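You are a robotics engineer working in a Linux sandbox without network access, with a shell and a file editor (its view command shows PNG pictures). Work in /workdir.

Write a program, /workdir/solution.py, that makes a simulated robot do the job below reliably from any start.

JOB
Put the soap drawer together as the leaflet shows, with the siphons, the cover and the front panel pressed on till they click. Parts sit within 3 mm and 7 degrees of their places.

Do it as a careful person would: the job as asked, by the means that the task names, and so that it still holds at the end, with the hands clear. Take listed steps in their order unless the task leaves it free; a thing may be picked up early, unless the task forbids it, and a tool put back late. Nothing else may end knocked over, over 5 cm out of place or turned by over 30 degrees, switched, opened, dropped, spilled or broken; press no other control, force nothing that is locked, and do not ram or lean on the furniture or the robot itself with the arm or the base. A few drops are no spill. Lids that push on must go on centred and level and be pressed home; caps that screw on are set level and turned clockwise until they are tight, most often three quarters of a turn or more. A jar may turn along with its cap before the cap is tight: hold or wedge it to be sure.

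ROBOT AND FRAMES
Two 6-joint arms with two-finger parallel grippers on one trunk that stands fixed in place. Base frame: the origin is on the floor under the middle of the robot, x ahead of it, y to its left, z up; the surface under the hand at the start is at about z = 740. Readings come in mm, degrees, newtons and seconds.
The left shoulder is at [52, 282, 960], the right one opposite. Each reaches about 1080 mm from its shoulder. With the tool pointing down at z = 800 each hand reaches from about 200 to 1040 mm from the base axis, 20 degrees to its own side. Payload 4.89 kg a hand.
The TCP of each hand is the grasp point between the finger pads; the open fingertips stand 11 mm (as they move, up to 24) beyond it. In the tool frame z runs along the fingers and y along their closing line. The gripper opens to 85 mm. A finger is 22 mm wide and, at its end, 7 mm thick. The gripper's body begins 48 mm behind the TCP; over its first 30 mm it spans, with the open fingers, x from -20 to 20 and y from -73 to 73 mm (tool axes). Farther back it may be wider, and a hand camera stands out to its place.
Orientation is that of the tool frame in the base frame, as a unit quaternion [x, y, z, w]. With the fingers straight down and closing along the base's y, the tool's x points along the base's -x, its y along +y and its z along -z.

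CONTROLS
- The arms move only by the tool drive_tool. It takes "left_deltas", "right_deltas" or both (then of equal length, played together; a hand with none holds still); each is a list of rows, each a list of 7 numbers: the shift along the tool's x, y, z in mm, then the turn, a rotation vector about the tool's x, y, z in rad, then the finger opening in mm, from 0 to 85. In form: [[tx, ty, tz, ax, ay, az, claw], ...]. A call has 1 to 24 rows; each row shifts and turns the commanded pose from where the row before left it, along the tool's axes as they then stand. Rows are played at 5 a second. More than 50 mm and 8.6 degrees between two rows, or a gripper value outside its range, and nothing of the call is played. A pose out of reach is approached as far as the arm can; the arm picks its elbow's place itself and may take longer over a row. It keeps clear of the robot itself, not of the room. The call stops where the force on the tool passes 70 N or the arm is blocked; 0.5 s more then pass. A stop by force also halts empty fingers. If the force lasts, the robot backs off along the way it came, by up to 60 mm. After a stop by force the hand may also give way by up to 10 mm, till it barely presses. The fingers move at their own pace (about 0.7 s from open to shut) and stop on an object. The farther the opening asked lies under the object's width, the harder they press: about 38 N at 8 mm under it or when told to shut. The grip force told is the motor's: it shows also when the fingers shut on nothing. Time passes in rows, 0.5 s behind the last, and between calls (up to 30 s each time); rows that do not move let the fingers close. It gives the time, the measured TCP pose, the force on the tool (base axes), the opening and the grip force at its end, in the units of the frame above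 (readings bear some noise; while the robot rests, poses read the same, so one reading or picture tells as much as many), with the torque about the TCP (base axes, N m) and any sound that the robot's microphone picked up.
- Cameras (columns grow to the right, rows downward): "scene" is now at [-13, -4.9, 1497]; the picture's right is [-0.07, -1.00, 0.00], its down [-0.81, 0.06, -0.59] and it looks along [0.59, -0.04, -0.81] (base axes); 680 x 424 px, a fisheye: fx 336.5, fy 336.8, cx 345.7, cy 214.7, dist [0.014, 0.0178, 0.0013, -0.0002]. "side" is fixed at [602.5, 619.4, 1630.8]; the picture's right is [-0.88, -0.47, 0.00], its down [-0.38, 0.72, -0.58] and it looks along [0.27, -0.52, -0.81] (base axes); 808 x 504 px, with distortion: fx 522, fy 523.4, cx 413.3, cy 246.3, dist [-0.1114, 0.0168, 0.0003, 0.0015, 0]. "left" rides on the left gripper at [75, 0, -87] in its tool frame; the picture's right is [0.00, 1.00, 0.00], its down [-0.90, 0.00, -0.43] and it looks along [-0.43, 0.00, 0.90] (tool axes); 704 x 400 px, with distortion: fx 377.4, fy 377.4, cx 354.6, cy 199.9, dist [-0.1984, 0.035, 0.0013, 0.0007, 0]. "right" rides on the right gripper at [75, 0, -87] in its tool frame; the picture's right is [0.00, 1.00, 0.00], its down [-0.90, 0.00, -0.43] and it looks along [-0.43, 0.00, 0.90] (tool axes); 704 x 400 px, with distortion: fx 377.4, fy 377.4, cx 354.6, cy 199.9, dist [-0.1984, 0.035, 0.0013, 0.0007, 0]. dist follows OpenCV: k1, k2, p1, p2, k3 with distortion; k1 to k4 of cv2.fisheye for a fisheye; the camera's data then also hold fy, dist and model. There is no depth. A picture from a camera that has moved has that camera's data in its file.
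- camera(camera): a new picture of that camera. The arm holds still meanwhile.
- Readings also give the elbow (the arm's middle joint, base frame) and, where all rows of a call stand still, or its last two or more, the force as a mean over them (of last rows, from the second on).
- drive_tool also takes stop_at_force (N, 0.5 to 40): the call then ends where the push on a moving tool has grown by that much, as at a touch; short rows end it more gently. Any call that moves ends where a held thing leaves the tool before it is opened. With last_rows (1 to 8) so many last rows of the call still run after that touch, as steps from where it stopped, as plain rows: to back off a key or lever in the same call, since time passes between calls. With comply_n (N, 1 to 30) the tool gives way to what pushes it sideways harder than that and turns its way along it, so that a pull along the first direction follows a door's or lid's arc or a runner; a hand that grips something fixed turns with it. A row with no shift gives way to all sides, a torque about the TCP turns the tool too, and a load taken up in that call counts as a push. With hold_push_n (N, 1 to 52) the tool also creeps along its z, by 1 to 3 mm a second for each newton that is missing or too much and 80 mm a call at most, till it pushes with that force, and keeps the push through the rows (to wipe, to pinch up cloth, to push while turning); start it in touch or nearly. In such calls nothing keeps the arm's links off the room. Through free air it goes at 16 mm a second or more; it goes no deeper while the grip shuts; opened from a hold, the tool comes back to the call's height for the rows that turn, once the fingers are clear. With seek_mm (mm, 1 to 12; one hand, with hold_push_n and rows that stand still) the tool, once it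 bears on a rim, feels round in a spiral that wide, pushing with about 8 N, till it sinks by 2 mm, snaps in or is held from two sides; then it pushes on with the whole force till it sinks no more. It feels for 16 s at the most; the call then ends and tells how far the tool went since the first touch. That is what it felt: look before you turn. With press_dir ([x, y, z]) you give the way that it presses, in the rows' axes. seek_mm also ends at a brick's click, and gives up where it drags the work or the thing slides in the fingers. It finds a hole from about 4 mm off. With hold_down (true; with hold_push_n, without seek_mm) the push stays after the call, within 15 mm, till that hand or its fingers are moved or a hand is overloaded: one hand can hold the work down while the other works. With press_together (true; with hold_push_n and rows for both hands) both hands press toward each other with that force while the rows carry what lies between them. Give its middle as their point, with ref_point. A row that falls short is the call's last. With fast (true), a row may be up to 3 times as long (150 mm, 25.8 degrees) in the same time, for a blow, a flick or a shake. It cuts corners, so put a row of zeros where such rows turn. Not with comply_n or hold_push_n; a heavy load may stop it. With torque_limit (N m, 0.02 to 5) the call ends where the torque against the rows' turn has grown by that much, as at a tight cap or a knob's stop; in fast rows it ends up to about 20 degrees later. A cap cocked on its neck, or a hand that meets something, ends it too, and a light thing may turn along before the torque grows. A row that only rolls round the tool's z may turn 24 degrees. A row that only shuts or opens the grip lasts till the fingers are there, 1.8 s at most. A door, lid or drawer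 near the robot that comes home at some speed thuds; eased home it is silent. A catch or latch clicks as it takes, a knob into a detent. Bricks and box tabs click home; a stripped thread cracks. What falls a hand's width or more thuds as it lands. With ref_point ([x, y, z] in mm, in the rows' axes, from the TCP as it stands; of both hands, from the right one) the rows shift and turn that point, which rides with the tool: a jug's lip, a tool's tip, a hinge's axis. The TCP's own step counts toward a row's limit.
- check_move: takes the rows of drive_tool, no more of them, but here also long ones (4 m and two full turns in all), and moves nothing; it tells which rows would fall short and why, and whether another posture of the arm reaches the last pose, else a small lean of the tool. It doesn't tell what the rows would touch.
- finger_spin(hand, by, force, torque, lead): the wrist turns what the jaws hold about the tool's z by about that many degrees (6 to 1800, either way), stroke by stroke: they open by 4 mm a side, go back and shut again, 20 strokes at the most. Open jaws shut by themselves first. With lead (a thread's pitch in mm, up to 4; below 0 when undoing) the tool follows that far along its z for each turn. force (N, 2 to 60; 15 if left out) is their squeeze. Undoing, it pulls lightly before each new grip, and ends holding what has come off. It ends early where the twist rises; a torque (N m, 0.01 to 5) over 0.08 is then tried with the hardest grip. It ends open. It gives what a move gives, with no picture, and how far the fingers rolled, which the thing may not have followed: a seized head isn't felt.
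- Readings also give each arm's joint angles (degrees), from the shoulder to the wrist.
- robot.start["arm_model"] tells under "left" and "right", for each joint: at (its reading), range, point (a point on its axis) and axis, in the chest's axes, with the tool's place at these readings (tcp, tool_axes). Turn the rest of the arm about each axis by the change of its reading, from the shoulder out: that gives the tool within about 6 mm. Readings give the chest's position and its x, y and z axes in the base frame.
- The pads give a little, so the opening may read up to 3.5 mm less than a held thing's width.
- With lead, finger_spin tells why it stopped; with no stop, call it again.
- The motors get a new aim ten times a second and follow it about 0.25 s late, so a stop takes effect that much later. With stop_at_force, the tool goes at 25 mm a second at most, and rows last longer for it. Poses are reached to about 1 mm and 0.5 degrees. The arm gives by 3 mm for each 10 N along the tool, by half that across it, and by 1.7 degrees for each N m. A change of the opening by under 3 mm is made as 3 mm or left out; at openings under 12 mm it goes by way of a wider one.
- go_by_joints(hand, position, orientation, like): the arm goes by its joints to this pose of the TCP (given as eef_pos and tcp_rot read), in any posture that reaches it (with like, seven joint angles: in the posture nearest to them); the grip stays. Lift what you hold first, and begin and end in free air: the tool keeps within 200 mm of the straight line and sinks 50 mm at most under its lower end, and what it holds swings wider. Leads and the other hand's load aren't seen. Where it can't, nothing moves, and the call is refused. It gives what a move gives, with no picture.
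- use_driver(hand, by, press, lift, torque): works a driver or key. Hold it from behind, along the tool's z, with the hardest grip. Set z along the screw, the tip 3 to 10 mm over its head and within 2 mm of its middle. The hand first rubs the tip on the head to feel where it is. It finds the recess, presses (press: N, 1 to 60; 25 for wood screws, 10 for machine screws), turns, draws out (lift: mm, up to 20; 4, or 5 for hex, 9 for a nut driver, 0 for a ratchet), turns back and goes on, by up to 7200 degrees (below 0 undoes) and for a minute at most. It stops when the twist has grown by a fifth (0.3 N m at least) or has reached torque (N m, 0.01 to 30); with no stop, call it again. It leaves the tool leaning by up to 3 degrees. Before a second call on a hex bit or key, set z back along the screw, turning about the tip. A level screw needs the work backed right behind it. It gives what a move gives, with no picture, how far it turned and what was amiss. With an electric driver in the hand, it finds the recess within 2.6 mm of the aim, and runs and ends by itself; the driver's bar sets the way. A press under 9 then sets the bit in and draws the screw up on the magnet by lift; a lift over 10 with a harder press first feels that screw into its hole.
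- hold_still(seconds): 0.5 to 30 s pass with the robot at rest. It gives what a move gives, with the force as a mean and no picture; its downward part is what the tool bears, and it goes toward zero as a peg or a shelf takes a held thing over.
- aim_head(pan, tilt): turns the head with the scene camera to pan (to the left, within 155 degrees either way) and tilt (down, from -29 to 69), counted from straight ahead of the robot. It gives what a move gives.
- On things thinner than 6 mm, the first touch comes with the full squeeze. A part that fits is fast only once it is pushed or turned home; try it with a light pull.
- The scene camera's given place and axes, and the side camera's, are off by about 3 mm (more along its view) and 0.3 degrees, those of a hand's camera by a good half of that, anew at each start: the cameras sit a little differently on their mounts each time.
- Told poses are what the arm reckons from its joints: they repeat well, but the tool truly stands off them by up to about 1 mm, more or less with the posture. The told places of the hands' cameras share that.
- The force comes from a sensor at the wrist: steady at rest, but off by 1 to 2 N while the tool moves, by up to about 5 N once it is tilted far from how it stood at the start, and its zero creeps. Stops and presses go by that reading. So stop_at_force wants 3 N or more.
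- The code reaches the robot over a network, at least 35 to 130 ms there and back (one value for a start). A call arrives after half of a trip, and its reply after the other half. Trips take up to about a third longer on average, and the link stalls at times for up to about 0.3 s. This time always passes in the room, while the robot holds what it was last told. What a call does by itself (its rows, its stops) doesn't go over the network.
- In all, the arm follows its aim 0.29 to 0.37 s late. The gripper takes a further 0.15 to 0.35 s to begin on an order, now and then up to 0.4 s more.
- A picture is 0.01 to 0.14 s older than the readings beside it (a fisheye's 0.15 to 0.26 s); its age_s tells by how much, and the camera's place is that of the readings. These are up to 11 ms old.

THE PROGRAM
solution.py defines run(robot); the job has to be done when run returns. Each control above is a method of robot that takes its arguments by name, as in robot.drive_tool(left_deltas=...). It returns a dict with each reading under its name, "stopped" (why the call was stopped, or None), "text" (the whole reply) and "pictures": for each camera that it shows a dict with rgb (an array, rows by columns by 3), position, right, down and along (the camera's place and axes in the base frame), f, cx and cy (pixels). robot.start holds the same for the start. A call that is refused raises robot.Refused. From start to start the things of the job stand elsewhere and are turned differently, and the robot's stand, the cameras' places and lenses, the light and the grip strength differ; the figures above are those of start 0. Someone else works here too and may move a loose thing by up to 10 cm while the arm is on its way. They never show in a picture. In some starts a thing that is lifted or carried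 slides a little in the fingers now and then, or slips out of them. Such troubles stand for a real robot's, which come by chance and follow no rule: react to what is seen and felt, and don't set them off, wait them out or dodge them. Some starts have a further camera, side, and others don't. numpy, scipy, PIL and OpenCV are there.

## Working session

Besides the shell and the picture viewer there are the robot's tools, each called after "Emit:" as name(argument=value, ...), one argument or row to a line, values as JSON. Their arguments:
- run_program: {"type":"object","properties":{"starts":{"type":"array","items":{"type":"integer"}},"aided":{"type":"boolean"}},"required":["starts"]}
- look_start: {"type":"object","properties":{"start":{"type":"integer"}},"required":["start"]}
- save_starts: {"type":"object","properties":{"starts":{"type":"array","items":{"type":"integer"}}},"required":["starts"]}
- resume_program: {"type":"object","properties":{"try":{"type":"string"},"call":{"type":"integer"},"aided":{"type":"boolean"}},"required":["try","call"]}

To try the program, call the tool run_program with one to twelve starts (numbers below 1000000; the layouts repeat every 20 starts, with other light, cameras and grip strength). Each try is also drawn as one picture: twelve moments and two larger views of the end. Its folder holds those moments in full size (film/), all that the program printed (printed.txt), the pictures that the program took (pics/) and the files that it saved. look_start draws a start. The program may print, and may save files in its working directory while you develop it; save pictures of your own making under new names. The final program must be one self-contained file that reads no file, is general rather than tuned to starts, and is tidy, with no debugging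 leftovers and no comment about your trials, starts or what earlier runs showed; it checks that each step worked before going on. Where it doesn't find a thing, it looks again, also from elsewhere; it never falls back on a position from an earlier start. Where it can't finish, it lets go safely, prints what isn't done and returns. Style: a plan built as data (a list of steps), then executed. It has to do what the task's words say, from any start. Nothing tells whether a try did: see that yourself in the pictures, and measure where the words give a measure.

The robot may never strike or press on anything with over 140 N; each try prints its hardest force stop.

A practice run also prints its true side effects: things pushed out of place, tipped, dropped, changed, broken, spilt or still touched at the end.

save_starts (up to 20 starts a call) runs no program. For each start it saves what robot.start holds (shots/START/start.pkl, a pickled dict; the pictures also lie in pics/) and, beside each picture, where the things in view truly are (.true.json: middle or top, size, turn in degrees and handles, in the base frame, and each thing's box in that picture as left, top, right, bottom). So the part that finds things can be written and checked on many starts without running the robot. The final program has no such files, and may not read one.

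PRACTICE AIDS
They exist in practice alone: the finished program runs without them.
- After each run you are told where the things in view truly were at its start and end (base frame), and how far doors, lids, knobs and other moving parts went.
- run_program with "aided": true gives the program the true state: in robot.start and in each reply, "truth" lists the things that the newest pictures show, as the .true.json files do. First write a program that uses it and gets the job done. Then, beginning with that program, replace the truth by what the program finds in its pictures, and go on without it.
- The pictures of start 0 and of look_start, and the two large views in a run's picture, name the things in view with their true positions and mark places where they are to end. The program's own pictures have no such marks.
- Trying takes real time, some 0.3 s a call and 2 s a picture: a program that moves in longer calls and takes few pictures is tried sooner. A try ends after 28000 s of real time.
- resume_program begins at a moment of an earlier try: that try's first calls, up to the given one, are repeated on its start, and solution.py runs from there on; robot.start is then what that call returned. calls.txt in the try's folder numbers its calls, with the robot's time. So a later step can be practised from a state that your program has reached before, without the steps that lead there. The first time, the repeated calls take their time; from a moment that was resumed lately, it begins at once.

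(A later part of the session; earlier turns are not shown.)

Emit:
run_program(
  starts=[20,21,22,23,24,25,26,27,28,29],
  aided=true,
)

```text
start 20: the program ran to its end; ended at 13 s after 15 calls; force stops 0; side effects: none; picture: runs/004_start20/film.png
truly, at the start (base frame, mm): soap drawer middle [821.0, 133.0, 767.0], turned -120.0 degrees; liquid flap middle [993.0, 284.0, 771.0], turned -62.0 degrees; softener siphon middle [801.0, 322.0, 755.0], turned 174.0 degrees; bleach siphon middle [865.0, 453.0, 754.0], turned 171.0 degrees; siphon cover middle [916.0, -168.0, 751.0], turned 139.0 degrees; drawer front panel middle [750.0, -111.0, 752.0], turned -143.0 degrees
truly, at the end (base frame, mm): soap drawer middle [821.0, 133.0, 767.0], turned -120.0 degrees; liquid flap middle [993.0, 284.0, 771.0], turned -62.0 degrees; softener siphon middle [801.0, 322.0, 755.0], turned 174.0 degrees; bleach siphon middle [865.0, 453.0, 754.0], turned 171.0 degrees; siphon cover middle [916.0, -168.0, 751.0], turned 139.0 degrees; drawer front panel middle [750.0, -111.0, 752.0], turned -143.0 degrees
left go [ 648.8  190.  1121.3] err [-0.4  0.2  0. ] [ 0.35 -0.13  0.08] [8.6, 23.2, 0.0, 63.0, 76.5, 88.8, 8.6] [-0.4  1.3 -0.8]
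right go [ 648.8 -190.  1121.3] err [-0.1 -0.6 -0.4] [ 0.11 -0.24 -0.01] [8.4, 23.1, 0.0, 63.1, 76.6, 88.5, 8.3] [0.2 0.4 0.1]
[]
[{'name': 'soap drawer', 'centre': [821.0, 133.0, 767.0], 'size': [228.0, 112.0, 55.0], 'yaw': -120.0, 'tilt': 0, 'foot_top_z': [740.0, 795.0]}, {'name': 'liquid flap', 'centre': [993.0, 284.0, 771.0], 'size': [12.0, 50.0, 50.0], 'yaw': -62.0, 'tilt': 0, 'foot_top_z': [746.0, 796.0]}, {'name': 'softener siphon', 'centre': [801.0, 322.0, 755.0], 'size': [32.0, 32.0, 46.0], 'yaw': 174.0, 'tilt': 78, 'foot_top_z': [734.0, 775.0]}, {'name': 'bleach siphon', 'centre': [865.0, 453.0, 754.0], 'size': [32.0, 32.0, 46.0], 'yaw': 171.0, 'tilt': 75, 'foot_top_z': [733.0, 776.0]}, {'name': 'siphon cover', 'centre': [916.0, -168.0, 751.0], 'size': [121.0, 57.0, 23.0], 'yaw': 139.0, 'tilt': 0, 'foot_top_z': [740.0, 763.0]}, {'name': 'drawer front panel', 'centre': [750.0, -111.0, 752.0], 'size': [24.0, 150.0, 72.0], 'yaw': -143.0, 'tilt': 90, 'foot_top_z': [740.0, 763.0]}]
left go [ 541.4  337.  1113. ] err [ 0.2 -0.5  0.1] [-0.4  -0.12 -0.17] [-6.3, -2.9, 0.0, 97.2, 94.4, 89.6, -41.5] [ 0.2 -0.1 -0.3]
right go [ 541.4 -337.  1113. ] err [-0.3  0.9  1.2] [ 0.22  0.07 -0.09] [-6.1, -2.8, 0.0, 96.9, 94.0, 89.9, -41.0] [ 0.5  0.4 -0.1]
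[{'name': 'soap drawer', 'centre': [821.0, 133.0, 767.0], 'size': [228.0, 112.0, 55.0], 'yaw': -120.0, 'tilt': 0, 'foot_top_z': [740.0, 795.0]}, {'name': 'liquid flap', 'centre': [993.0, 284.0, 771.0], 'size': [12.0, 50.0, 50.0], 'yaw': -62.0, 'tilt': 0, 'foot_top_z': [746.0, 796.0]}, {'name': 'softener siphon', 'centre': [801.0, 322.0, 755.0], 'size': [32.0, 32.0, 46.0], 'yaw': 174.0, 'tilt': 78, 'foot_top_z': [734.0, 775.0]}, {'name': 'bleach siphon', 'centre': [865.0, 453.0, 754.0], 'size': [32.0, 32.0, 46.0], 'yaw': 171.0, 'tilt': 75, 'foot_top_z': [733.0, 776.0]}, {'name': 'siphon cover', 'centre': [916.0, -168.0, 751.0], 'size': [121.0, 57.0, 23.0], 'yaw': 139.0, 'tilt': 0, 'foot_top_z': [740.0, 763.0]}, {'name': 'drawer front panel', 'centre': [750.0, -111.0, 752.0], 'size': [24.0, 150.0, 72.0], 'yaw': -143.0, 'tilt': 90, 'foot_top_z': [740.0, 763.0]}]

start 21: the program ran to its end; ended at 13 s after 15 calls; force stops 0; side effects: none; picture: runs/004_start21/film.png
truly, at the start (base frame, mm): soap drawer middle [765.0, -34.0, 767.0], turned 151.0 degrees; liquid flap middle [900.0, 162.0, 771.0], turned -98.0 degrees; softener siphon middle [733.0, 126.0, 755.0], turned 149.0 degrees; bleach siphon middle [881.0, 246.0, 754.0], turned 151.0 degrees; siphon cover middle [828.0, -387.0, 751.0], turned -61.0 degrees; drawer front panel middle [714.0, -345.0, 776.0], turned -164.0 degrees
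truly, at the end (base frame, mm): soap drawer middle [765.0, -34.0, 767.0], turned 151.0 degrees; liquid flap middle [900.0, 162.0, 771.0], turned -98.0 degrees; softener siphon middle [733.0, 126.0, 755.0], turned 149.0 degrees; bleach siphon middle [881.0, 246.0, 754.0], turned 151.0 degrees; siphon cover middle [828.0, -387.0, 751.0], turned -61.0 degrees; drawer front panel middle [714.0, -345.0, 776.0], turned -164.0 degrees
left go [ 648.8  190.  1121.3] err [-0.4  0.2  0. ] [-0.11 -0.02  0.01] [8.5, 23.2, 0.0, 63.0, 76.3, 88.4, 8.3] [-0.1  0.4 -0.6]
right go [ 648.8 -190.  1121.3] err [-0.2  0.5 -0.5] [-0.11 -0.13  0.01] [8.6, 23.3, 0.0, 62.9, 76.4, 88.6, 8.5] [-0.3 -0.5  0.4]
[]
[{'name': 'soap drawer', 'centre': [765.0, -34.0, 767.0], 'size': [228.0, 112.0, 55.0], 'yaw': 151.0, 'tilt': 0, 'foot_top_z': [740.0, 795.0]}, {'name': 'liquid flap', 'centre': [900.0, 162.0, 771.0], 'size': [12.0, 50.0, 50.0], 'yaw': -98.0, 'tilt': 0, 'foot_top_z': [746.0, 796.0]}, {'name': 'softener siphon', 'centre': [733.0, 126.0, 755.0], 'size': [32.0, 32.0, 46.0], 'yaw': 149.0, 'tilt': 78, 'foot_top_z': [734.0, 775.0]}, {'name': 'bleach siphon', 'centre': [881.0, 246.0, 754.0], 'size': [32.0, 32.0, 46.0], 'yaw': 151.0, 'tilt': 75, 'foot_top_z': [733.0, 776.0]}, {'name': 'siphon cover', 'centre': [828.0, -387.0, 751.0], 'size': [121.0, 57.0, 23.0], 'yaw': -61.0, 'tilt': 0, 'foot_top_z': [740.0, 763.0]}, {'name': 'drawer front panel', 'centre': [714.0, -345.0, 776.0], 'size': [24.0, 150.0, 72.0], 'yaw': -164.0, 'tilt': 0, 'foot_top_z': [740.0, 812.0]}]
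left go [ 541.4  337.  1113. ] err [-0.  -0.2 -0.1] [ 0.11 -0.03  0.2 ] [-6.1, -2.9, 0.0, 97.2, 94.4, 90.1, -40.9] [0.1 0.  0. ]
right go [ 541.4 -337.  1113. ] err [ 0.2 -0.6  0.8] [-0.07 -0.14  0.02] [-6.1, -2.9, 0.0, 97.1, 94.4, 90.1, -41.2] [-0.1  0.4  0.4]
[{'name': 'soap drawer', 'centre': [765.0, -34.0, 767.0], 'size': [228.0, 112.0, 55.0], 'yaw': 151.0, 'tilt': 0, 'foot_top_z': [740.0, 795.0]}, {'name': 'liquid flap', 'centre': [900.0, 162.0, 771.0], 'size': [12.0, 50.0, 50.0], 'yaw': -98.0, 'tilt': 0, 'foot_top_z': [746.0, 796.0]}, {'name': 'softener siphon', 'centre': [733.0, 126.0, 755.0], 'size': [32.0, 32.0, 46.0], 'yaw': 149.0, 'tilt': 78, 'foot_top_z': [734.0, 775.0]}, {'name': 'bleach siphon', 'centre': [881.0, 246.0, 754.0], 'size': [32.0, 32.0, 46.0], 'yaw': 151.0, 'tilt': 75, 'foot_top_z': [733.0, 776.0]}, {'name': 'siphon cover', 'centre': [828.0, -387.0, 751.0], 'size': [121.0, 57.0, 23.0], 'yaw': -61.0, 'tilt': 0, 'foot_top_z': [740.0, 763.0]}, {'name': 'drawer front panel', 'centre': [714.0, -345.0, 776.0], 'size': [24.0, 150.0, 72.0], 'yaw': -164.0, 'tilt': 0, 'foot_top_z': [740.0, 812.0]}]

start 22: the program ran to its end; ended at 13 s after 15 calls; force stops 0; side effects: none; picture: runs/004_start22/film.png
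truly, at the start (base frame, mm): soap drawer middle [831.0, -125.0, 767.0], turned -72.0 degrees; liquid flap middle [880.0, 132.0, 771.0], turned -80.0 degrees; softener siphon middle [731.0, 52.0, 755.0], turned -79.0 degrees; bleach siphon middle [711.0, 149.0, 754.0], turned -9.0 degrees; siphon cover middle [944.0, -455.0, 751.0], turned -75.0 degrees; drawer front panel middle [786.0, -382.0, 776.0], turned 140.0 degrees
truly, at the end (base frame, mm): soap drawer middle [831.0, -125.0, 767.0], turned -72.0 degrees; liquid flap middle [880.0, 132.0, 771.0], turned -80.0 degrees; softener siphon middle [731.0, 52.0, 755.0], turned -79.0 degrees; bleach siphon middle [711.0, 149.0, 754.0], turned -9.0 degrees; siphon cover middle [944.0, -455.0, 751.0], turned -75.0 degrees; drawer front panel middle [786.0, -382.0, 776.0], turned 140.0 degrees
left go [ 648.8  190.  1121.3] err [-0.1  0.1 -0.5] [ 0.   -0.24  0.  ] [8.5, 23.2, 0.0, 63.0, 76.5, 88.5, 8.4] [ 0.4 -0.7  0. ]
right go [ 648.8 -190.  1121.3] err [ 0.6  0.4 -0.8] [-0.11  0.1   0.01] [8.6, 23.4, 0.0, 62.7, 76.2, 88.6, 8.4] [ 0.  -0.2 -0.9]
[]
[{'name': 'soap drawer', 'centre': [831.0, -125.0, 767.0], 'size': [228.0, 112.0, 55.0], 'yaw': -72.0, 'tilt': 0, 'foot_top_z': [740.0, 795.0]}, {'name': 'liquid flap', 'centre': [880.0, 132.0, 771.0], 'size': [12.0, 50.0, 50.0], 'yaw': -80.0, 'tilt': 0, 'foot_top_z': [746.0, 796.0]}, {'name': 'softener siphon', 'centre': [731.0, 52.0, 755.0], 'size': [32.0, 32.0, 46.0], 'yaw': -79.0, 'tilt': 78, 'foot_top_z': [734.0, 775.0]}, {'name': 'bleach siphon', 'centre': [711.0, 149.0, 754.0], 'size': [32.0, 32.0, 46.0], 'yaw': -9.0, 'tilt': 75, 'foot_top_z': [733.0, 776.0]}, {'name': 'siphon cover', 'centre': [944.0, -455.0, 751.0], 'size': [121.0, 57.0, 23.0], 'yaw':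 -75.0, 'tilt': 0, 'foot_top_z': [740.0, 763.0]}, {'name': 'drawer front panel', 'centre': [786.0, -382.0, 776.0], 'size': [24.0, 150.0, 72.0], 'yaw': 140.0, 'tilt': 0, 'foot_top_z': [740.0, 812.0]}, {'name': 'slotted block', 'centre': [880.0, 132.0, 749.0], 'size': [60.0, 70.0, 18.0], 'yaw': -80.0, 'tilt': 0, 'foot_top_z': [740.0, 758.0]}]
left go [ 541.4  337.  1113. ] err [ 0.1  0.2 -0.2] [-0.36 -0.01  0.09] [-6.3, -2.9, 0.0, 97.2, 94.3, 89.7, -41.2] [ 0.  -0.3 -0.1]
right go [ 541.4 -337.  1113. ] err [-0.2 -0.4  0.3] [-0.07 -0.14 -0.2 ] [-6.1, -3.0, 0.0, 97.3, 94.6, 90.1, -40.9] [ 0.1  0.6 -1.1]
[{'name': 'soap drawer', 'centre': [831.0, -125.0, 767.0], 'size': [228.0, 112.0, 55.0], 'yaw': -72.0, 'tilt': 0, 'foot_top_z': [740.0, 795.0]}, {'name': 'liquid flap', 'centre': [880.0, 132.0, 771.0], 'size': [12.0, 50.0, 50.0], 'yaw': -80.0, 'tilt': 0, 'foot_top_z': [746.0, 796.0]}, {'name': 'softener siphon', 'centre': [731.0, 52.0, 755.0], 'size': [32.0, 32.0, 46.0], 'yaw': -79.0, 'tilt': 78, 'foot_top_z': [734.0, 775.0]}, {'name': 'bleach siphon', 'centre': [711.0, 149.0, 754.0], 'size': [32.0, 32.0, 46.0], 'yaw': -9.0, 'tilt': 75, 'foot_top_z': [733.0, 776.0]}, {'name': 'siphon cover', 'centre': [944.0, -455.0, 751.0], 'size': [121.0, 57.0, 23.0], 'yaw': -75.0, 'tilt': 0, 'foot_top_z': [740.0, 763.0]}, {'name': 'drawer front panel', 'centre': [786.0, -382.0, 776.0], 'size': [24.0, 150.0, 72.0], 'yaw': 140.0, 'tilt': 0, 'foot_top_z': [740.0, 812.0]}]

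start 23: the program ran to its end; ended at 12 s after 15 calls; force stops 0; side effects: none; picture: runs/004_start23/film.png
truly, at the start (base frame, mm): soap drawer middle [643.0, -23.0, 767.0], turned -90.0 degrees; liquid flap middle [798.0, 196.0, 771.0], turned -60.0 degrees; softener siphon middle [769.0, 43.0, 755.0], turned 16.0 degrees; bleach siphon middle [788.0, 99.0, 754.0], turned -9.0 degrees; siphon cover middle [800.0, -237.0, 751.0], turned -42.0 degrees; drawer front panel middle [578.0, -289.0, 776.0], turned -164.0 degrees; slotted block middle [798.0, 196.0, 749.0], turned -60.0 degrees
truly, at the end (base frame, mm): soap drawer middle [643.0, -23.0, 767.0], turned -90.0 degrees; liquid flap middle [798.0, 196.0, 771.0], turned -60.0 degrees; softener siphon middle [769.0, 43.0, 755.0], turned 16.0 degrees; bleach siphon middle [788.0, 99.0, 754.0], turned -9.0 degrees; siphon cover middle [800.0, -237.0, 751.0], turned -42.0 degrees; drawer front panel middle [578.0, -289.0, 776.0], turned -164.0 degrees
left go [ 648.8  190.  1121.3] err [ 0.3  0.3 -0.6] [ 0.1  -0.24 -0.12] [8.6, 23.2, 0.0, 63.0, 76.5, 88.7, 8.3] [ 0.4 -0.3  0.8]
right go [ 648.8 -190.  1121.3] err [-0.2  0.2 -0.6] [ 0.   -0.13  0.  ] [8.5, 23.2, 0.0, 63.0, 76.5, 88.5, 8.4] [0.1 0.  0. ]
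[]
[{'name': 'soap drawer', 'centre': [643.0, -23.0, 767.0], 'size': [228.0, 112.0, 55.0], 'yaw': -90.0, 'tilt': 0, 'foot_top_z': [740.0, 795.0]}, {'name': 'liquid flap', 'centre': [798.0, 196.0, 771.0], 'size': [12.0, 50.0, 50.0], 'yaw': -60.0, 'tilt': 0, 'foot_top_z': [746.0, 796.0]}, {'name': 'softener siphon', 'centre': [769.0, 43.0, 755.0], 'size': [32.0, 32.0, 46.0], 'yaw': 16.0, 'tilt': 78, 'foot_top_z': [734.0, 775.0]}, {'name': 'bleach siphon', 'centre': [788.0, 99.0, 754.0], 'size': [32.0, 32.0, 46.0], 'yaw': -9.0, 'tilt': 75, 'foot_top_z': [733.0, 776.0]}, {'name': 'siphon cover', 'centre': [800.0, -237.0, 751.0], 'size': [121.0, 57.0, 23.0], 'yaw': -42.0, 'tilt': 0, 'foot_top_z': [740.0, 763.0]}, {'name': 'drawer front panel', 'centre': [578.0, -289.0, 776.0], 'size': [24.0, 150.0, 72.0], 'yaw': -164.0, 'tilt': 0, 'foot_top_z': [740.0, 812.0]}, {'name': 'slotted block', 'centre': [798.0, 196.0, 749.0], 'size': [60.0, 70.0, 18.0], 'yaw': -60.0, 'tilt': 0, 'foot_top_z': [740.0, 758.0]}]
left go [ 541.4  337.  1113. ] err [-0.9 -0.5  0.2] [-0.15  0.29  0.09] [-6.2, -2.8, 0.0, 97.0, 93.9, 89.8, -41.1] [ 0.  -0.2  0.6]
right go [ 541.4 -337.  1113. ] err [-0.   0.2  1.3] [-0.07 -0.14 -0.2 ] [-6.1, -2.9, 0.0, 97.1, 94.3, 90.0, -40.9] [ 0.   0.  -0.1]
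[{'name': 'soap drawer', 'centre': [643.0, -23.0, 767.0], 'size': [228.0, 112.0, 55.0], 'yaw': -90.0, 'tilt': 0, 'foot_top_z': [740.0, 795.0]}, {'name': 'liquid flap', 'centre': [798.0, 196.0, 771.0], 'size': [12.0, 50.0, 50.0], 'yaw': -60.0, 'tilt': 0, 'foot_top_z': [746.0, 796.0]}, {'name': 'softener siphon', 'centre': [769.0, 43.0, 755.0], 'size': [32.0, 32.0, 46.0], 'yaw': 16.0, 'tilt': 78, 'foot_top_z': [734.0, 775.0]}, {'name': 'bleach siphon', 'centre': [788.0, 99.0, 754.0], 'size': [32.0, 32.0, 46.0], 'yaw': -9.0, 'tilt': 75, 'foot_top_z': [733.0, 776.0]}, {'name': 'siphon cover', 'centre': [800.0, -237.0, 751.0], 'size': [121.0, 57.0, 23.0], 'yaw': -42.0, 'tilt': 0, 'foot_top_z': [740.0, 763.0]}, {'name': 'drawer front panel', 'centre': [578.0, -289.0, 776.0], 'size': [24.0, 150.0, 72.0], 'yaw': -164.0, 'tilt': 0, 'foot_top_z': [740.0, 812.0]}]

start 24: the program ran to its end; ended at 14 s after 15 calls; force stops 0; side effects: none; picture: runs/004_start24/film.png
truly, at the start (base frame, mm): soap drawer middle [740.0, -100.0, 767.0], turned 63.0 degrees; liquid flap middle [918.0, 75.0, 771.0], turned -84.0 degrees; softener siphon middle [769.0, 129.0, 755.0], turned 77.0 degrees; bleach siphon middle [842.0, 268.0, 754.0], turned 56.0 degrees; siphon cover middle [936.0, -303.0, 751.0], turned -69.0 degrees; drawer front panel middle [842.0, -353.0, 776.0], turned -176.0 degrees
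truly, at the end (base frame, mm): soap drawer middle [740.0, -100.0, 767.0], turned 63.0 degrees; liquid flap middle [918.0, 75.0, 771.0], turned -84.0 degrees; softener siphon middle [769.0, 129.0, 755.0], turned 77.0 degrees; bleach siphon middle [842.0, 268.0, 754.0], turned 56.0 degrees; siphon cover middle [936.0, -303.0, 751.0], turned -69.0 degrees; drawer front panel middle [842.0, -353.0, 776.0], turned -176.0 degrees
left go [ 648.8  190.  1121.3] err [-0.1  0.5 -0.4] [0.03 0.1  0.34] [8.5, 23.3, 0.0, 62.8, 76.1, 88.5, 8.6] [0.3 0.4 0.7]
right go [ 648.8 -190.  1121.3] err [ 0.5  0.6 -0.2] [-0.23  0.1   0.02] [8.6, 23.5, 0.0, 62.6, 76.1, 88.7, 8.5] [ 0.2 -0.7  0.6]
[]
[{'name': 'soap drawer', 'centre': [740.0, -100.0, 767.0], 'size': [228.0, 112.0, 55.0], 'yaw': 63.0, 'tilt': 0, 'foot_top_z': [740.0, 795.0]}, {'name': 'liquid flap', 'centre': [918.0, 75.0, 771.0], 'size': [12.0, 50.0, 50.0], 'yaw': -84.0, 'tilt': 0, 'foot_top_z': [746.0, 796.0]}, {'name': 'softener siphon', 'centre': [769.0, 129.0, 755.0], 'size': [32.0, 32.0, 46.0], 'yaw': 77.0, 'tilt': 78, 'foot_top_z': [734.0, 775.0]}, {'name': 'bleach siphon', 'centre': [842.0, 268.0, 754.0], 'size': [32.0, 32.0, 46.0], 'yaw': 56.0, 'tilt': 75, 'foot_top_z': [733.0, 776.0]}, {'name': 'siphon cover', 'centre': [936.0, -303.0, 751.0], 'size': [121.0, 57.0, 23.0], 'yaw': -69.0, 'tilt': 0, 'foot_top_z': [740.0, 763.0]}, {'name': 'drawer front panel', 'centre': [842.0, -353.0, 776.0], 'size': [24.0, 150.0, 72.0], 'yaw': -176.0, 'tilt': 0, 'foot_top_z': [740.0, 812.0]}]
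left go [ 541.4  337.  1113. ] err [0.8 0.2 0.3] [-0.18 -0.18 -0.17] [-6.2, -2.9, 0.0, 97.2, 94.5, 89.8, -41.3] [-0.4  0.4  0.4]
right go [ 541.4 -337.  1113. ] err [-0.4 -0.5 -0.5] [ 0.18 -0.18 -0.09] [-6.3, -3.0, 0.0, 97.4, 94.5, 89.8, -41.2] [ 0.  -0.1  0. ]
[{'name': 'soap drawer', 'centre': [740.0, -100.0, 767.0], 'size': [228.0, 112.0, 55.0], 'yaw': 63.0, 'tilt': 0, 'foot_top_z': [740.0, 795.0]}, {'name': 'liquid flap', 'centre': [918.0, 75.0, 771.0], 'size': [12.0, 50.0, 50.0], 'yaw': -84.0, 'tilt': 0, 'foot_top_z': [746.0, 796.0]}, {'name': 'softener siphon', 'centre': [769.0, 129.0, 755.0], 'size': [32.0, 32.0, 46.0], 'yaw': 77.0, 'tilt': 78, 'foot_top_z': [734.0, 775.0]}, {'name': 'bleach siphon', 'centre': [842.0, 268.0, 754.0], 'size': [32.0, 32.0, 46.0], 'yaw': 56.0, 'tilt': 75, 'foot_top_z': [733.0, 776.0]}, {'name': 'siphon cover', 'centre': [936.0, -303.0, 751.0], 'size': [121.0, 57.0, 23.0], 'yaw': -69.0, 'tilt': 0, 'foot_top_z': [740.0, 763.0]}, {'name': 'drawer front panel', 'centre': [842.0, -353.0, 776.0], 'size': [24.0, 150.0, 72.0], 'yaw': -176.0, 'tilt': 0, 'foot_top_z': [740.0, 812.0]}]

start 25: the program ran to its end; ended at 12 s after 15 calls; force stops 0; side effects: none; picture: runs/004_start25/film.png
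truly, at the start (base frame, mm): soap drawer middle [675.0, 88.0, 767.0], turned 10.0 degrees; liquid flap middle [805.0, 245.0, 771.0], turned -72.0 degrees; softener siphon middle [637.0, 253.0, 755.0], turned 162.0 degrees; bleach siphon middle [563.0, 299.0, 763.0], turned -85.0 degrees; siphon cover middle [689.0, -140.0, 751.0], turned -149.0 degrees; drawer front panel middle [570.0, -92.0, 776.0], turned -168.0 degrees; slotted block middle [805.0, 245.0, 749.0], turned -72.0 degrees
truly, at the end (base frame, mm): soap drawer middle [675.0, 88.0, 767.0], turned 10.0 degrees; liquid flap middle [805.0, 245.0, 771.0], turned -72.0 degrees; softener siphon middle [637.0, 253.0, 755.0], turned 162.0 degrees; bleach siphon middle [563.0, 299.0, 763.0], turned -85.0 degrees; siphon cover middle [689.0, -140.0, 751.0], turned -149.0 degrees; drawer front panel middle [570.0, -92.0, 776.0], turned -168.0 degrees
 [-0.11 -0.02  0.01] [8.5, 23.2, 0.0, 63.0, 76.3, 88.5, 8.4] [ 0.  -0.4  0.1]
right go [ 648.8 -190.  1121.3] err [0.1 0.  0.1] [ 0.   -0.24  0.  ] [8.5, 23.2, 0.0, 63.0, 76.5, 88.5, 8.4] [-0.5  0.2 -1. ]
[]
[{'name': 'soap drawer', 'centre': [675.0, 88.0, 767.0], 'size': [228.0, 112.0, 55.0], 'yaw': 10.0, 'tilt': 0, 'foot_top_z': [740.0, 795.0]}, {'name': 'liquid flap', 'centre': [805.0, 245.0, 771.0], 'size': [12.0, 50.0, 50.0], 'yaw': -72.0, 'tilt': 0, 'foot_top_z': [746.0, 796.0]}, {'name': 'softener siphon', 'centre': [637.0, 253.0, 755.0], 'size': [32.0, 32.0, 46.0], 'yaw': 162.0, 'tilt': 78, 'foot_top_z': [734.0, 775.0]}, {'name': 'bleach siphon', 'centre': [563.0, 299.0, 763.0], 'size': [32.0, 32.0, 46.0], 'yaw': -85.0, 'tilt': 0, 'foot_top_z': [740.0, 786.0]}, {'name': 'siphon cover', 'centre': [689.0, -140.0, 751.0], 'size': [121.0, 57.0, 23.0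], 'yaw': -149.0, 'tilt': 0, 'foot_top_z': [740.0, 763.0]}, {'name': 'drawer front panel', 'centre': [570.0, -92.0, 776.0], 'size': [24.0, 150.0, 72.0], 'yaw': -168.0, 'tilt': 0, 'foot_top_z': [740.0, 812.0]}, {'name': 'slotted block', 'centre': [805.0, 245.0, 749.0], 'size': [60.0, 70.0, 18.0], 'yaw': -72.0, 'tilt': 0, 'foot_top_z': [740.0, 758.0]}, {'name': 'soap drawer leaflet', 'centre': [973.0, 136.0, 873.0], 'size': [420.0, 193.0, 265.0], 'yaw': -89.0, 'tilt': 0, 'foot_top_z': [740.0, 1005.0]}]
left go [ 541.4  337.  1113. ] err [-0.1 -0.3  0.4] [0.   0.   0.09] [-6.1, -2.8, 0.0, 97.1, 94.3, 90.0, -41.0] [-0.7 -0.1 -0.2]
right go [ 541.4 -337.  1113. ] err [-0.3  0.4  0.7] [ 0.21 -0.29  0.02] [-6.2, -3.0, 0.0, 97.3, 94.5, 89.8, -41.2] [-0.3  0.5 -0.3]
[{'name': 'soap drawer', 'centre': [675.0, 88.0, 767.0], 'size': [228.0, 112.0, 55.0], 'yaw': 10.0, 'tilt': 0, 'foot_top_z': [740.0, 795.0]}, {'name': 'liquid flap', 'centre': [805.0, 245.0, 771.0], 'size': [12.0, 50.0, 50.0], 'yaw': -72.0, 'tilt': 0, 'foot_top_z': [746.0, 796.0]}, {'name': 'softener siphon', 'centre': [637.0, 253.0, 755.0], 'size': [32.0, 32.0, 46.0], 'yaw': 162.0, 'tilt': 78, 'foot_top_z': [734.0, 775.0]}, {'name': 'bleach siphon', 'centre': [563.0, 299.0, 763.0], 'size': [32.0, 32.0, 46.0], 'yaw': -85.0, 'tilt': 0, 'foot_top_z': [740.0, 786.0]}, {'name': 'siphon cover', 'centre': [689.0, -140.0, 751.0], 'size': [121.0, 57.0, 23.0], 'yaw': -149.0, 'tilt': 0, 'foot_top_z': [740.0, 763.0]}, {'name': 'drawer front panel', 'centre': [570.0, -92.0, 776.0], 'size': [24.0, 150.0, 72.0], 'yaw': -168.0, 'tilt': 0, 'foot_top_z': [740.0, 812.0]}]

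start 26: the program ran to its end; ended at 13 s after 15 calls; force stops 0; side effects: none; picture: runs/004_start26/film.png
truly, at the start (base frame, mm): soap drawer middle [702.0, 104.0, 767.0], turned -123.0 degrees; liquid flap middle [716.0, 304.0, 771.0], turned -104.0 degrees; softener siphon middle [610.0, 275.0, 755.0], turned -8.0 degrees; bleach siphon middle [559.0, 367.0, 763.0], turned -90.0 degrees; siphon cover middle [704.0, -182.0, 751.0], turned 32.0 degrees; drawer front panel middle [566.0, -220.0, 776.0], turned -143.0 degrees; slotted block middle [716.0, 304.0, 749.0], turned -104.0 degrees
truly, at the end (base frame, mm): soap drawer middle [702.0, 104.0, 767.0], turned -123.0 degrees; liquid flap middle [716.0, 304.0, 771.0], turned -104.0 degrees; softener siphon middle [610.0, 275.0, 755.0], turned -8.0 degrees; bleach siphon middle [559.0, 367.0, 763.0], turned -90.0 degrees; siphon cover middle [704.0, -182.0, 751.0], turned 32.0 degrees; drawer front panel middle [566.0, -220.0, 776.0], turned -143.0 degrees; slotted block middle [716.0, 304.0, 749.0], turned -104.0 degrees
8.5, 23.3, 0.0, 62.9, 76.2, 88.4, 8.3] [-0.1  0.2 -0.7]
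[]
[{'name': 'soap drawer', 'centre': [702.0, 104.0, 767.0], 'size': [228.0, 112.0, 55.0], 'yaw': -123.0, 'tilt': 0, 'foot_top_z': [740.0, 795.0]}, {'name': 'liquid flap', 'centre': [716.0, 304.0, 771.0], 'size': [12.0, 50.0, 50.0], 'yaw': -104.0, 'tilt': 0, 'foot_top_z': [746.0, 796.0]}, {'name': 'softener siphon', 'centre': [610.0, 275.0, 755.0], 'size': [32.0, 32.0, 46.0], 'yaw': -8.0, 'tilt': 78, 'foot_top_z': [734.0, 775.0]}, {'name': 'bleach siphon', 'centre': [559.0, 367.0, 763.0], 'size': [32.0, 32.0, 46.0], 'yaw': -90.0, 'tilt': 0, 'foot_top_z': [740.0, 786.0]}, {'name': 'siphon cover', 'centre': [704.0, -182.0, 751.0], 'size': [121.0, 57.0, 23.0], 'yaw': 32.0, 'tilt': 0, 'foot_top_z': [740.0, 763.0]}, {'name': 'drawer front panel', 'centre': [566.0, -220.0, 776.0], 'size': [24.0, 150.0, 72.0], 'yaw': -143.0, 'tilt': 0, 'foot_top_z': [740.0, 812.0]}, {'name': 'slotted block', 'centre': [716.0, 304.0, 749.0], 'size': [60.0, 70.0, 18.0], 'yaw': -104.0, 'tilt': 0, 'foot_top_z': [740.0, 758.0]}, {'name': 'soap drawer leaflet', 'centre': [945.0, 105.0, 873.0], 'size': [420.0, 193.0, 265.0], 'yaw': -95.0, 'tilt': 0, 'foot_top_z': [740.0, 1005.0]}]
left go [ 541.4  337.  1113. ] err [ 0.4 -0.3 -0.9] [-0.4  -0.12 -0.02] [-6.3, -2.9, 0.0, 97.3, 94.5, 89.6, -41.3] [ 0.  -0.7 -0.7]
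right go [ 541.4 -337.  1113. ] err [-0.   0.5  0. ] [ 0.28 -0.51  0.06] [-6.2, -3.1, 0.0, 97.5, 94.9, 89.7, -41.3] [0.6 0.5 0. ]
[{'name': 'soap drawer', 'centre': [702.0, 104.0, 767.0], 'size': [228.0, 112.0, 55.0], 'yaw': -123.0, 'tilt': 0, 'foot_top_z': [740.0, 795.0]}, {'name': 'liquid flap', 'centre': [716.0, 304.0, 771.0], 'size': [12.0, 50.0, 50.0], 'yaw': -104.0, 'tilt': 0, 'foot_top_z': [746.0, 796.0]}, {'name': 'softener siphon', 'centre': [610.0, 275.0, 755.0], 'size': [32.0, 32.0, 46.0], 'yaw': -8.0, 'tilt': 78, 'foot_top_z': [734.0, 775.0]}, {'name': 'bleach siphon', 'centre': [559.0, 367.0, 763.0], 'size': [32.0, 32.0, 46.0], 'yaw': -90.0, 'tilt': 0, 'foot_top_z': [740.0, 786.0]}, {'name': 'siphon cover', 'centre': [704.0, -182.0, 751.0], 'size': [121.0, 57.0, 23.0], 'yaw': 32.0, 'tilt': 0, 'foot_top_z': [740.0, 763.0]}, {'name': 'drawer front panel', 'centre': [566.0, -220.0, 776.0], 'size': [24.0, 150.0, 72.0], 'yaw': -143.0, 'tilt': 0, 'foot_top_z': [740.0, 812.0]}, {'name': 'slotted block', 'centre': [716.0, 304.0, 749.0], 'size': [60.0, 70.0, 18.0], 'yaw': -104.0, 'tilt': 0, 'foot_top_z': [740.0, 758.0]}]

start 27: the program ran to its end; ended at 13 s after 15 calls; force stops 0; side effects: none; picture: runs/004_start27/film.png
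truly, at the start (base frame, mm): soap drawer middle [638.0, -40.0, 767.0], turned 84.0 degrees; liquid flap middle [740.0, 170.0, 771.0], turned -75.0 degrees; softener siphon middle [616.0, 195.0, 763.0], turned -78.0 degrees; bleach siphon middle [701.0, 311.0, 754.0], turned -112.0 degrees; siphon cover middle [821.0, -270.0, 751.0], turned -167.0 degrees; drawer front panel middle [599.0, -254.0, 776.0], turned 158.0 degrees; slotted block middle [740.0, 170.0, 749.0], turned -75.0 degrees
truly, at the end (base frame, mm): soap drawer middle [638.0, -40.0, 767.0], turned 84.0 degrees; liquid flap middle [740.0, 170.0, 771.0], turned -75.0 degrees; softener siphon middle [616.0, 195.0, 763.0], turned -78.0 degrees; bleach siphon middle [701.0, 311.0, 754.0], turned -112.0 degrees; siphon cover middle [821.0, -270.0, 751.0], turned -167.0 degrees; drawer front panel middle [599.0, -254.0, 776.0], turned 158.0 degrees; slotted block middle [740.0, 170.0, 749.0], turned -75.0 degrees
 [ 0.1  -0.13 -0.12] [8.5, 23.2, 0.0, 63.0, 76.4, 88.6, 8.3] [ 0.1 -0.7  0.4]
right go [ 648.8 -190.  1121.3] err [ 0.5  0.5 -0.6] [-0.35 -0.13 -0.08] [8.7, 23.4, 0.0, 62.7, 76.3, 88.8, 8.6] [-0.8 -0.8  0.5]
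[]
[{'name': 'soap drawer', 'centre': [638.0, -40.0, 767.0], 'size': [228.0, 112.0, 55.0], 'yaw': 84.0, 'tilt': 0, 'foot_top_z': [740.0, 795.0]}, {'name': 'liquid flap', 'centre': [740.0, 170.0, 771.0], 'size': [12.0, 50.0, 50.0], 'yaw': -75.0, 'tilt': 0, 'foot_top_z': [746.0, 796.0]}, {'name': 'softener siphon', 'centre': [616.0, 195.0, 763.0], 'size': [32.0, 32.0, 46.0], 'yaw': -78.0, 'tilt': 0, 'foot_top_z': [740.0, 786.0]}, {'name': 'bleach siphon', 'centre': [701.0, 311.0, 754.0], 'size': [32.0, 32.0, 46.0], 'yaw': -112.0, 'tilt': 75, 'foot_top_z': [733.0, 776.0]}, {'name': 'siphon cover', 'centre': [821.0, -270.0, 751.0], 'size': [121.0, 57.0, 23.0], 'yaw': -167.0, 'tilt': 0, 'foot_top_z': [740.0, 763.0]}, {'name': 'drawer front panel', 'centre': [599.0, -254.0, 776.0], 'size': [24.0, 150.0, 72.0], 'yaw': 158.0, 'tilt': 0, 'foot_top_z': [740.0, 812.0]}, {'name': 'slotted block', 'centre': [740.0, 170.0, 749.0], 'size': [60.0, 70.0, 18.0], 'yaw': -75.0, 'tilt': 0, 'foot_top_z': [740.0, 758.0]}]
left go [ 541.4  337.  1113. ] err [-0.4 -0.2 -0.5] [-0.21 -0.29  0.2 ] [-6.2, -3.0, 0.0, 97.4, 94.6, 89.9, -41.0] [ 0.4  0.3 -0.1]
right go [ 541.4 -337.  1113. ] err [ 0.4 -0.2  0.2] [ 0.1  -0.33  0.28] [-6.2, -3.0, 0.0, 97.3, 94.6, 89.9, -41.5] [-0.1  0.2  0.1]
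[{'name': 'soap drawer', 'centre': [638.0, -40.0, 767.0], 'size': [228.0, 112.0, 55.0], 'yaw': 84.0, 'tilt': 0, 'foot_top_z': [740.0, 795.0]}, {'name': 'liquid flap', 'centre': [740.0, 170.0, 771.0], 'size': [12.0, 50.0, 50.0], 'yaw': -75.0, 'tilt': 0, 'foot_top_z': [746.0, 796.0]}, {'name': 'softener siphon', 'centre': [616.0, 195.0, 763.0], 'size': [32.0, 32.0, 46.0], 'yaw': -78.0, 'tilt': 0, 'foot_top_z': [740.0, 786.0]}, {'name': 'bleach siphon', 'centre': [701.0, 311.0, 754.0], 'size': [32.0, 32.0, 46.0], 'yaw': -112.0, 'tilt': 75, 'foot_top_z': [733.0, 776.0]}, {'name': 'siphon cover', 'centre': [821.0, -270.0, 751.0], 'size': [121.0, 57.0, 23.0], 'yaw': -167.0, 'tilt': 0, 'foot_top_z': [740.0, 763.0]}, {'name': 'drawer front panel', 'centre': [599.0, -254.0, 776.0], 'size': [24.0, 150.0, 72.0], 'yaw': 158.0, 'tilt': 0, 'foot_top_z': [740.0, 812.0]}, {'name': 'slotted block', 'centre': [740.0, 170.0, 749.0], 'size': [60.0, 70.0, 18.0], 'yaw': -75.0, 'tilt': 0, 'foot_top_z': [740.0, 758.0]}]

start 28: the program ran to its end; ended at 14 s after 15 calls; force stops 0; side effects: none; picture: runs/004_start28/film.png
truly, at the start (base frame, mm): soap drawer middle [795.0, -64.0, 767.0], turned 8.0 degrees; liquid flap middle [756.0, 81.0, 771.0], turned -124.0 degrees; softener siphon middle [801.0, 182.0, 763.0], turned -83.0 degrees; bleach siphon middle [839.0, 242.0, 754.0], turned -37.0 degrees; siphon cover middle [854.0, -310.0, 751.0], turned -111.0 degrees; drawer front panel middle [700.0, -282.0, 752.0], turned 42.0 degrees; slotted block middle [756.0, 81.0, 749.0], turned -124.0 degrees
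truly, at the end (base frame, mm): soap drawer middle [795.0, -64.0, 767.0], turned 8.0 degrees; liquid flap middle [756.0, 81.0, 771.0], turned -124.0 degrees; softener siphon middle [801.0, 182.0, 763.0], turned -83.0 degrees; bleach siphon middle [839.0, 242.0, 754.0], turned -37.0 degrees; siphon cover middle [854.0, -310.0, 751.0], turned -111.0 degrees; drawer front panel middle [700.0, -282.0, 752.0], turned 42.0 degrees
left go [ 648.8  190.  1121.3] err [-0.3  0.1 -0.5] [ 0.23  0.1  -0.02] [8.6, 23.3, 0.0, 62.8, 76.2, 88.7, 8.4] [-0.4  0.1  0.3]
right go [ 648.8 -190.  1121.3] err [ 0.   0.1 -0.4] [-0.12 -0.02 -0.1 ] [8.5, 23.3, 0.0, 62.8, 76.3, 88.6, 8.5] [-0.3 -0.8 -0.5]
[]
[{'name': 'soap drawer', 'centre': [795.0, -64.0, 767.0], 'size': [228.0, 112.0, 55.0], 'yaw': 8.0, 'tilt': 0, 'foot_top_z': [740.0, 795.0]}, {'name': 'liquid flap', 'centre': [756.0, 81.0, 771.0], 'size': [12.0, 50.0, 50.0], 'yaw': -124.0, 'tilt': 0, 'foot_top_z': [746.0, 796.0]}, {'name': 'softener siphon', 'centre': [801.0, 182.0, 763.0], 'size': [32.0, 32.0, 46.0], 'yaw': -83.0, 'tilt': 0, 'foot_top_z': [740.0, 786.0]}, {'name': 'bleach siphon', 'centre': [839.0, 242.0, 754.0], 'size': [32.0, 32.0, 46.0], 'yaw': -37.0, 'tilt': 75, 'foot_top_z': [733.0, 776.0]}, {'name': 'siphon cover', 'centre': [854.0, -310.0, 751.0], 'size': [121.0, 57.0, 23.0], 'yaw': -111.0, 'tilt': 0, 'foot_top_z': [740.0, 763.0]}, {'name': 'drawer front panel', 'centre': [700.0, -282.0, 752.0], 'size': [24.0, 150.0, 72.0], 'yaw': 42.0, 'tilt': 90, 'foot_top_z': [740.0, 763.0]}, {'name': 'slotted block', 'centre': [756.0, 81.0, 749.0], 'size': [60.0, 70.0, 18.0], 'yaw': -124.0, 'tilt': 0, 'foot_top_z': [740.0, 758.0]}]
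left go [ 541.4  337.  1113. ] err [ 0.3 -0.8 -0.1] [-0.14 -0.07 -0.02] [-6.1, -2.8, 0.0, 97.2, 94.4, 89.8, -41.1] [-0.7  0.   0.2]
right go [ 541.4 -337.  1113. ] err [ 0.1 -0.1  0.2] [ 0.22  0.07 -0.09] [-6.2, -2.8, 0.0, 97.1, 94.3, 89.8, -41.2] [0.  0.1 0.2]
[{'name': 'soap drawer', 'centre': [795.0, -64.0, 767.0], 'size': [228.0, 112.0, 55.0], 'yaw': 8.0, 'tilt': 0, 'foot_top_z': [740.0, 795.0]}, {'name': 'liquid flap', 'centre': [756.0, 81.0, 771.0], 'size': [12.0, 50.0, 50.0], 'yaw': -124.0, 'tilt': 0, 'foot_top_z': [746.0, 796.0]}, {'name': 'softener siphon', 'centre': [801.0, 182.0, 763.0], 'size': [32.0, 32.0, 46.0], 'yaw': -83.0, 'tilt': 0, 'foot_top_z': [740.0, 786.0]}, {'name': 'bleach siphon', 'centre': [839.0, 242.0, 754.0], 'size': [32.0, 32.0, 46.0], 'yaw': -37.0, 'tilt': 75, 'foot_top_z': [733.0, 776.0]}, {'name': 'siphon cover', 'centre': [854.0, -310.0, 751.0], 'size': [121.0, 57.0, 23.0], 'yaw': -111.0, 'tilt': 0, 'foot_top_z': [740.0, 763.0]}, {'name': 'drawer front panel', 'centre': [700.0, -282.0, 752.0], 'size': [24.0, 150.0, 72.0], 'yaw': 42.0, 'tilt': 90, 'foot_top_z': [740.0, 763.0]}]

start 29: the program ran to its end; ended at 13 s after 15 calls; force stops 0; side effects: none; picture: runs/004_start29/film.png
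truly, at the start (base frame, mm): soap drawer middle [677.0, -101.0, 767.0], turned 163.0 degrees; liquid flap middle [733.0, 55.0, 771.0], turned -104.0 degrees; softener siphon middle [606.0, 121.0, 763.0], turned -102.0 degrees; bleach siphon middle [587.0, 180.0, 754.0], turned -145.0 degrees; siphon cover middle [847.0, -319.0, 751.0], turned -74.0 degrees; drawer front panel middle [740.0, -308.0, 776.0], turned -153.0 degrees; slotted block middle [733.0, 55.0, 749.0], turned -104.0 degrees
truly, at the end (base frame, mm): soap drawer middle [677.0, -101.0, 767.0], turned 163.0 degrees; liquid flap middle [733.0, 55.0, 771.0], turned -104.0 degrees; softener siphon middle [606.0, 121.0, 763.0], turned -102.0 degrees; bleach siphon middle [587.0, 180.0, 754.0], turned -145.0 degrees; siphon cover middle [847.0, -319.0, 751.0], turned -74.0 degrees; drawer front panel middle [740.0, -308.0, 776.0], turned -153.0 degrees
left go [ 648.8  190.  1121.3] err [-0.4  0.8  0.1] [-0.01 -0.24 -0.11] [8.5, 23.1, 0.0, 63.1, 76.5, 88.6, 8.3] [ 0.6  0.1 -0.2]
right go [ 648.8 -190.  1121.3] err [-0.4  0.6  0.2] [ 0.1  -0.13 -0.12] [8.5, 23.2, 0.0, 63.0, 76.4, 88.5, 8.5] [-0.1 -0.4  0. ]
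[]
[{'name': 'soap drawer', 'centre': [677.0, -101.0, 767.0], 'size': [228.0, 112.0, 55.0], 'yaw': 163.0, 'tilt': 0, 'foot_top_z': [740.0, 795.0]}, {'name': 'liquid flap', 'centre': [733.0, 55.0, 771.0], 'size': [12.0, 50.0, 50.0], 'yaw': -104.0, 'tilt': 0, 'foot_top_z': [746.0, 796.0]}, {'name': 'softener siphon', 'centre': [606.0, 121.0, 763.0], 'size': [32.0, 32.0, 46.0], 'yaw': -102.0, 'tilt': 0, 'foot_top_z': [740.0, 786.0]}, {'name': 'bleach siphon', 'centre': [587.0, 180.0, 754.0], 'size': [32.0, 32.0, 46.0], 'yaw': -145.0, 'tilt': 75, 'foot_top_z': [733.0, 776.0]}, {'name': 'siphon cover', 'centre': [847.0, -319.0, 751.0], 'size': [121.0, 57.0, 23.0], 'yaw': -74.0, 'tilt': 0, 'foot_top_z': [740.0, 763.0]}, {'name': 'drawer front panel', 'centre': [740.0, -308.0, 776.0], 'size': [24.0, 150.0, 72.0], 'yaw': -153.0, 'tilt': 0, 'foot_top_z': [740.0, 812.0]}, {'name': 'slotted block', 'centre': [733.0, 55.0, 749.0], 'size': [60.0, 70.0, 18.0], 'yaw': -104.0, 'tilt': 0, 'foot_top_z': [740.0, 758.0]}]
left go [ 541.4  337.  1113. ] err [ 1.1 -0.8  0.5] [-0.15  0.29  0.09] [-6.1, -2.6, 0.0, 96.8, 93.9, 89.8, -41.0] [-0.1  0.5 -0.1]
right go [ 541.4 -337.  1113. ] err [ 0.7 -0.4  0.8] [-0.14  0.07  0.17] [-6.1, -2.7, 0.0, 96.9, 94.1, 90.1, -41.3] [-0.3  0.   0.5]
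[{'name': 'soap drawer', 'centre': [677.0, -101.0, 767.0], 'size': [228.0, 112.0, 55.0], 'yaw': 163.0, 'tilt': 0, 'foot_top_z': [740.0, 795.0]}, {'name': 'liquid flap', 'centre': [733.0, 55.0, 771.0], 'size': [12.0, 50.0, 50.0], 'yaw': -104.0, 'tilt': 0, 'foot_top_z': [746.0, 796.0]}, {'name': 'softener siphon', 'centre': [606.0, 121.0, 763.0], 'size': [32.0, 32.0, 46.0], 'yaw': -102.0, 'tilt': 0, 'foot_top_z': [740.0, 786.0]}, {'name': 'bleach siphon', 'centre': [587.0, 180.0, 754.0], 'size': [32.0, 32.0, 46.0], 'yaw': -145.0, 'tilt': 75, 'foot_top_z': [733.0, 776.0]}, {'name': 'siphon cover', 'centre': [847.0, -319.0, 751.0], 'size': [121.0, 57.0, 23.0], 'yaw': -74.0, 'tilt': 0, 'foot_top_z': [740.0, 763.0]}, {'name': 'drawer front panel', 'centre': [740.0, -308.0, 776.0], 'size': [24.0, 150.0, 72.0], 'yaw': -153.0, 'tilt': 0, 'foot_top_z': [740.0, 812.0]}]
```

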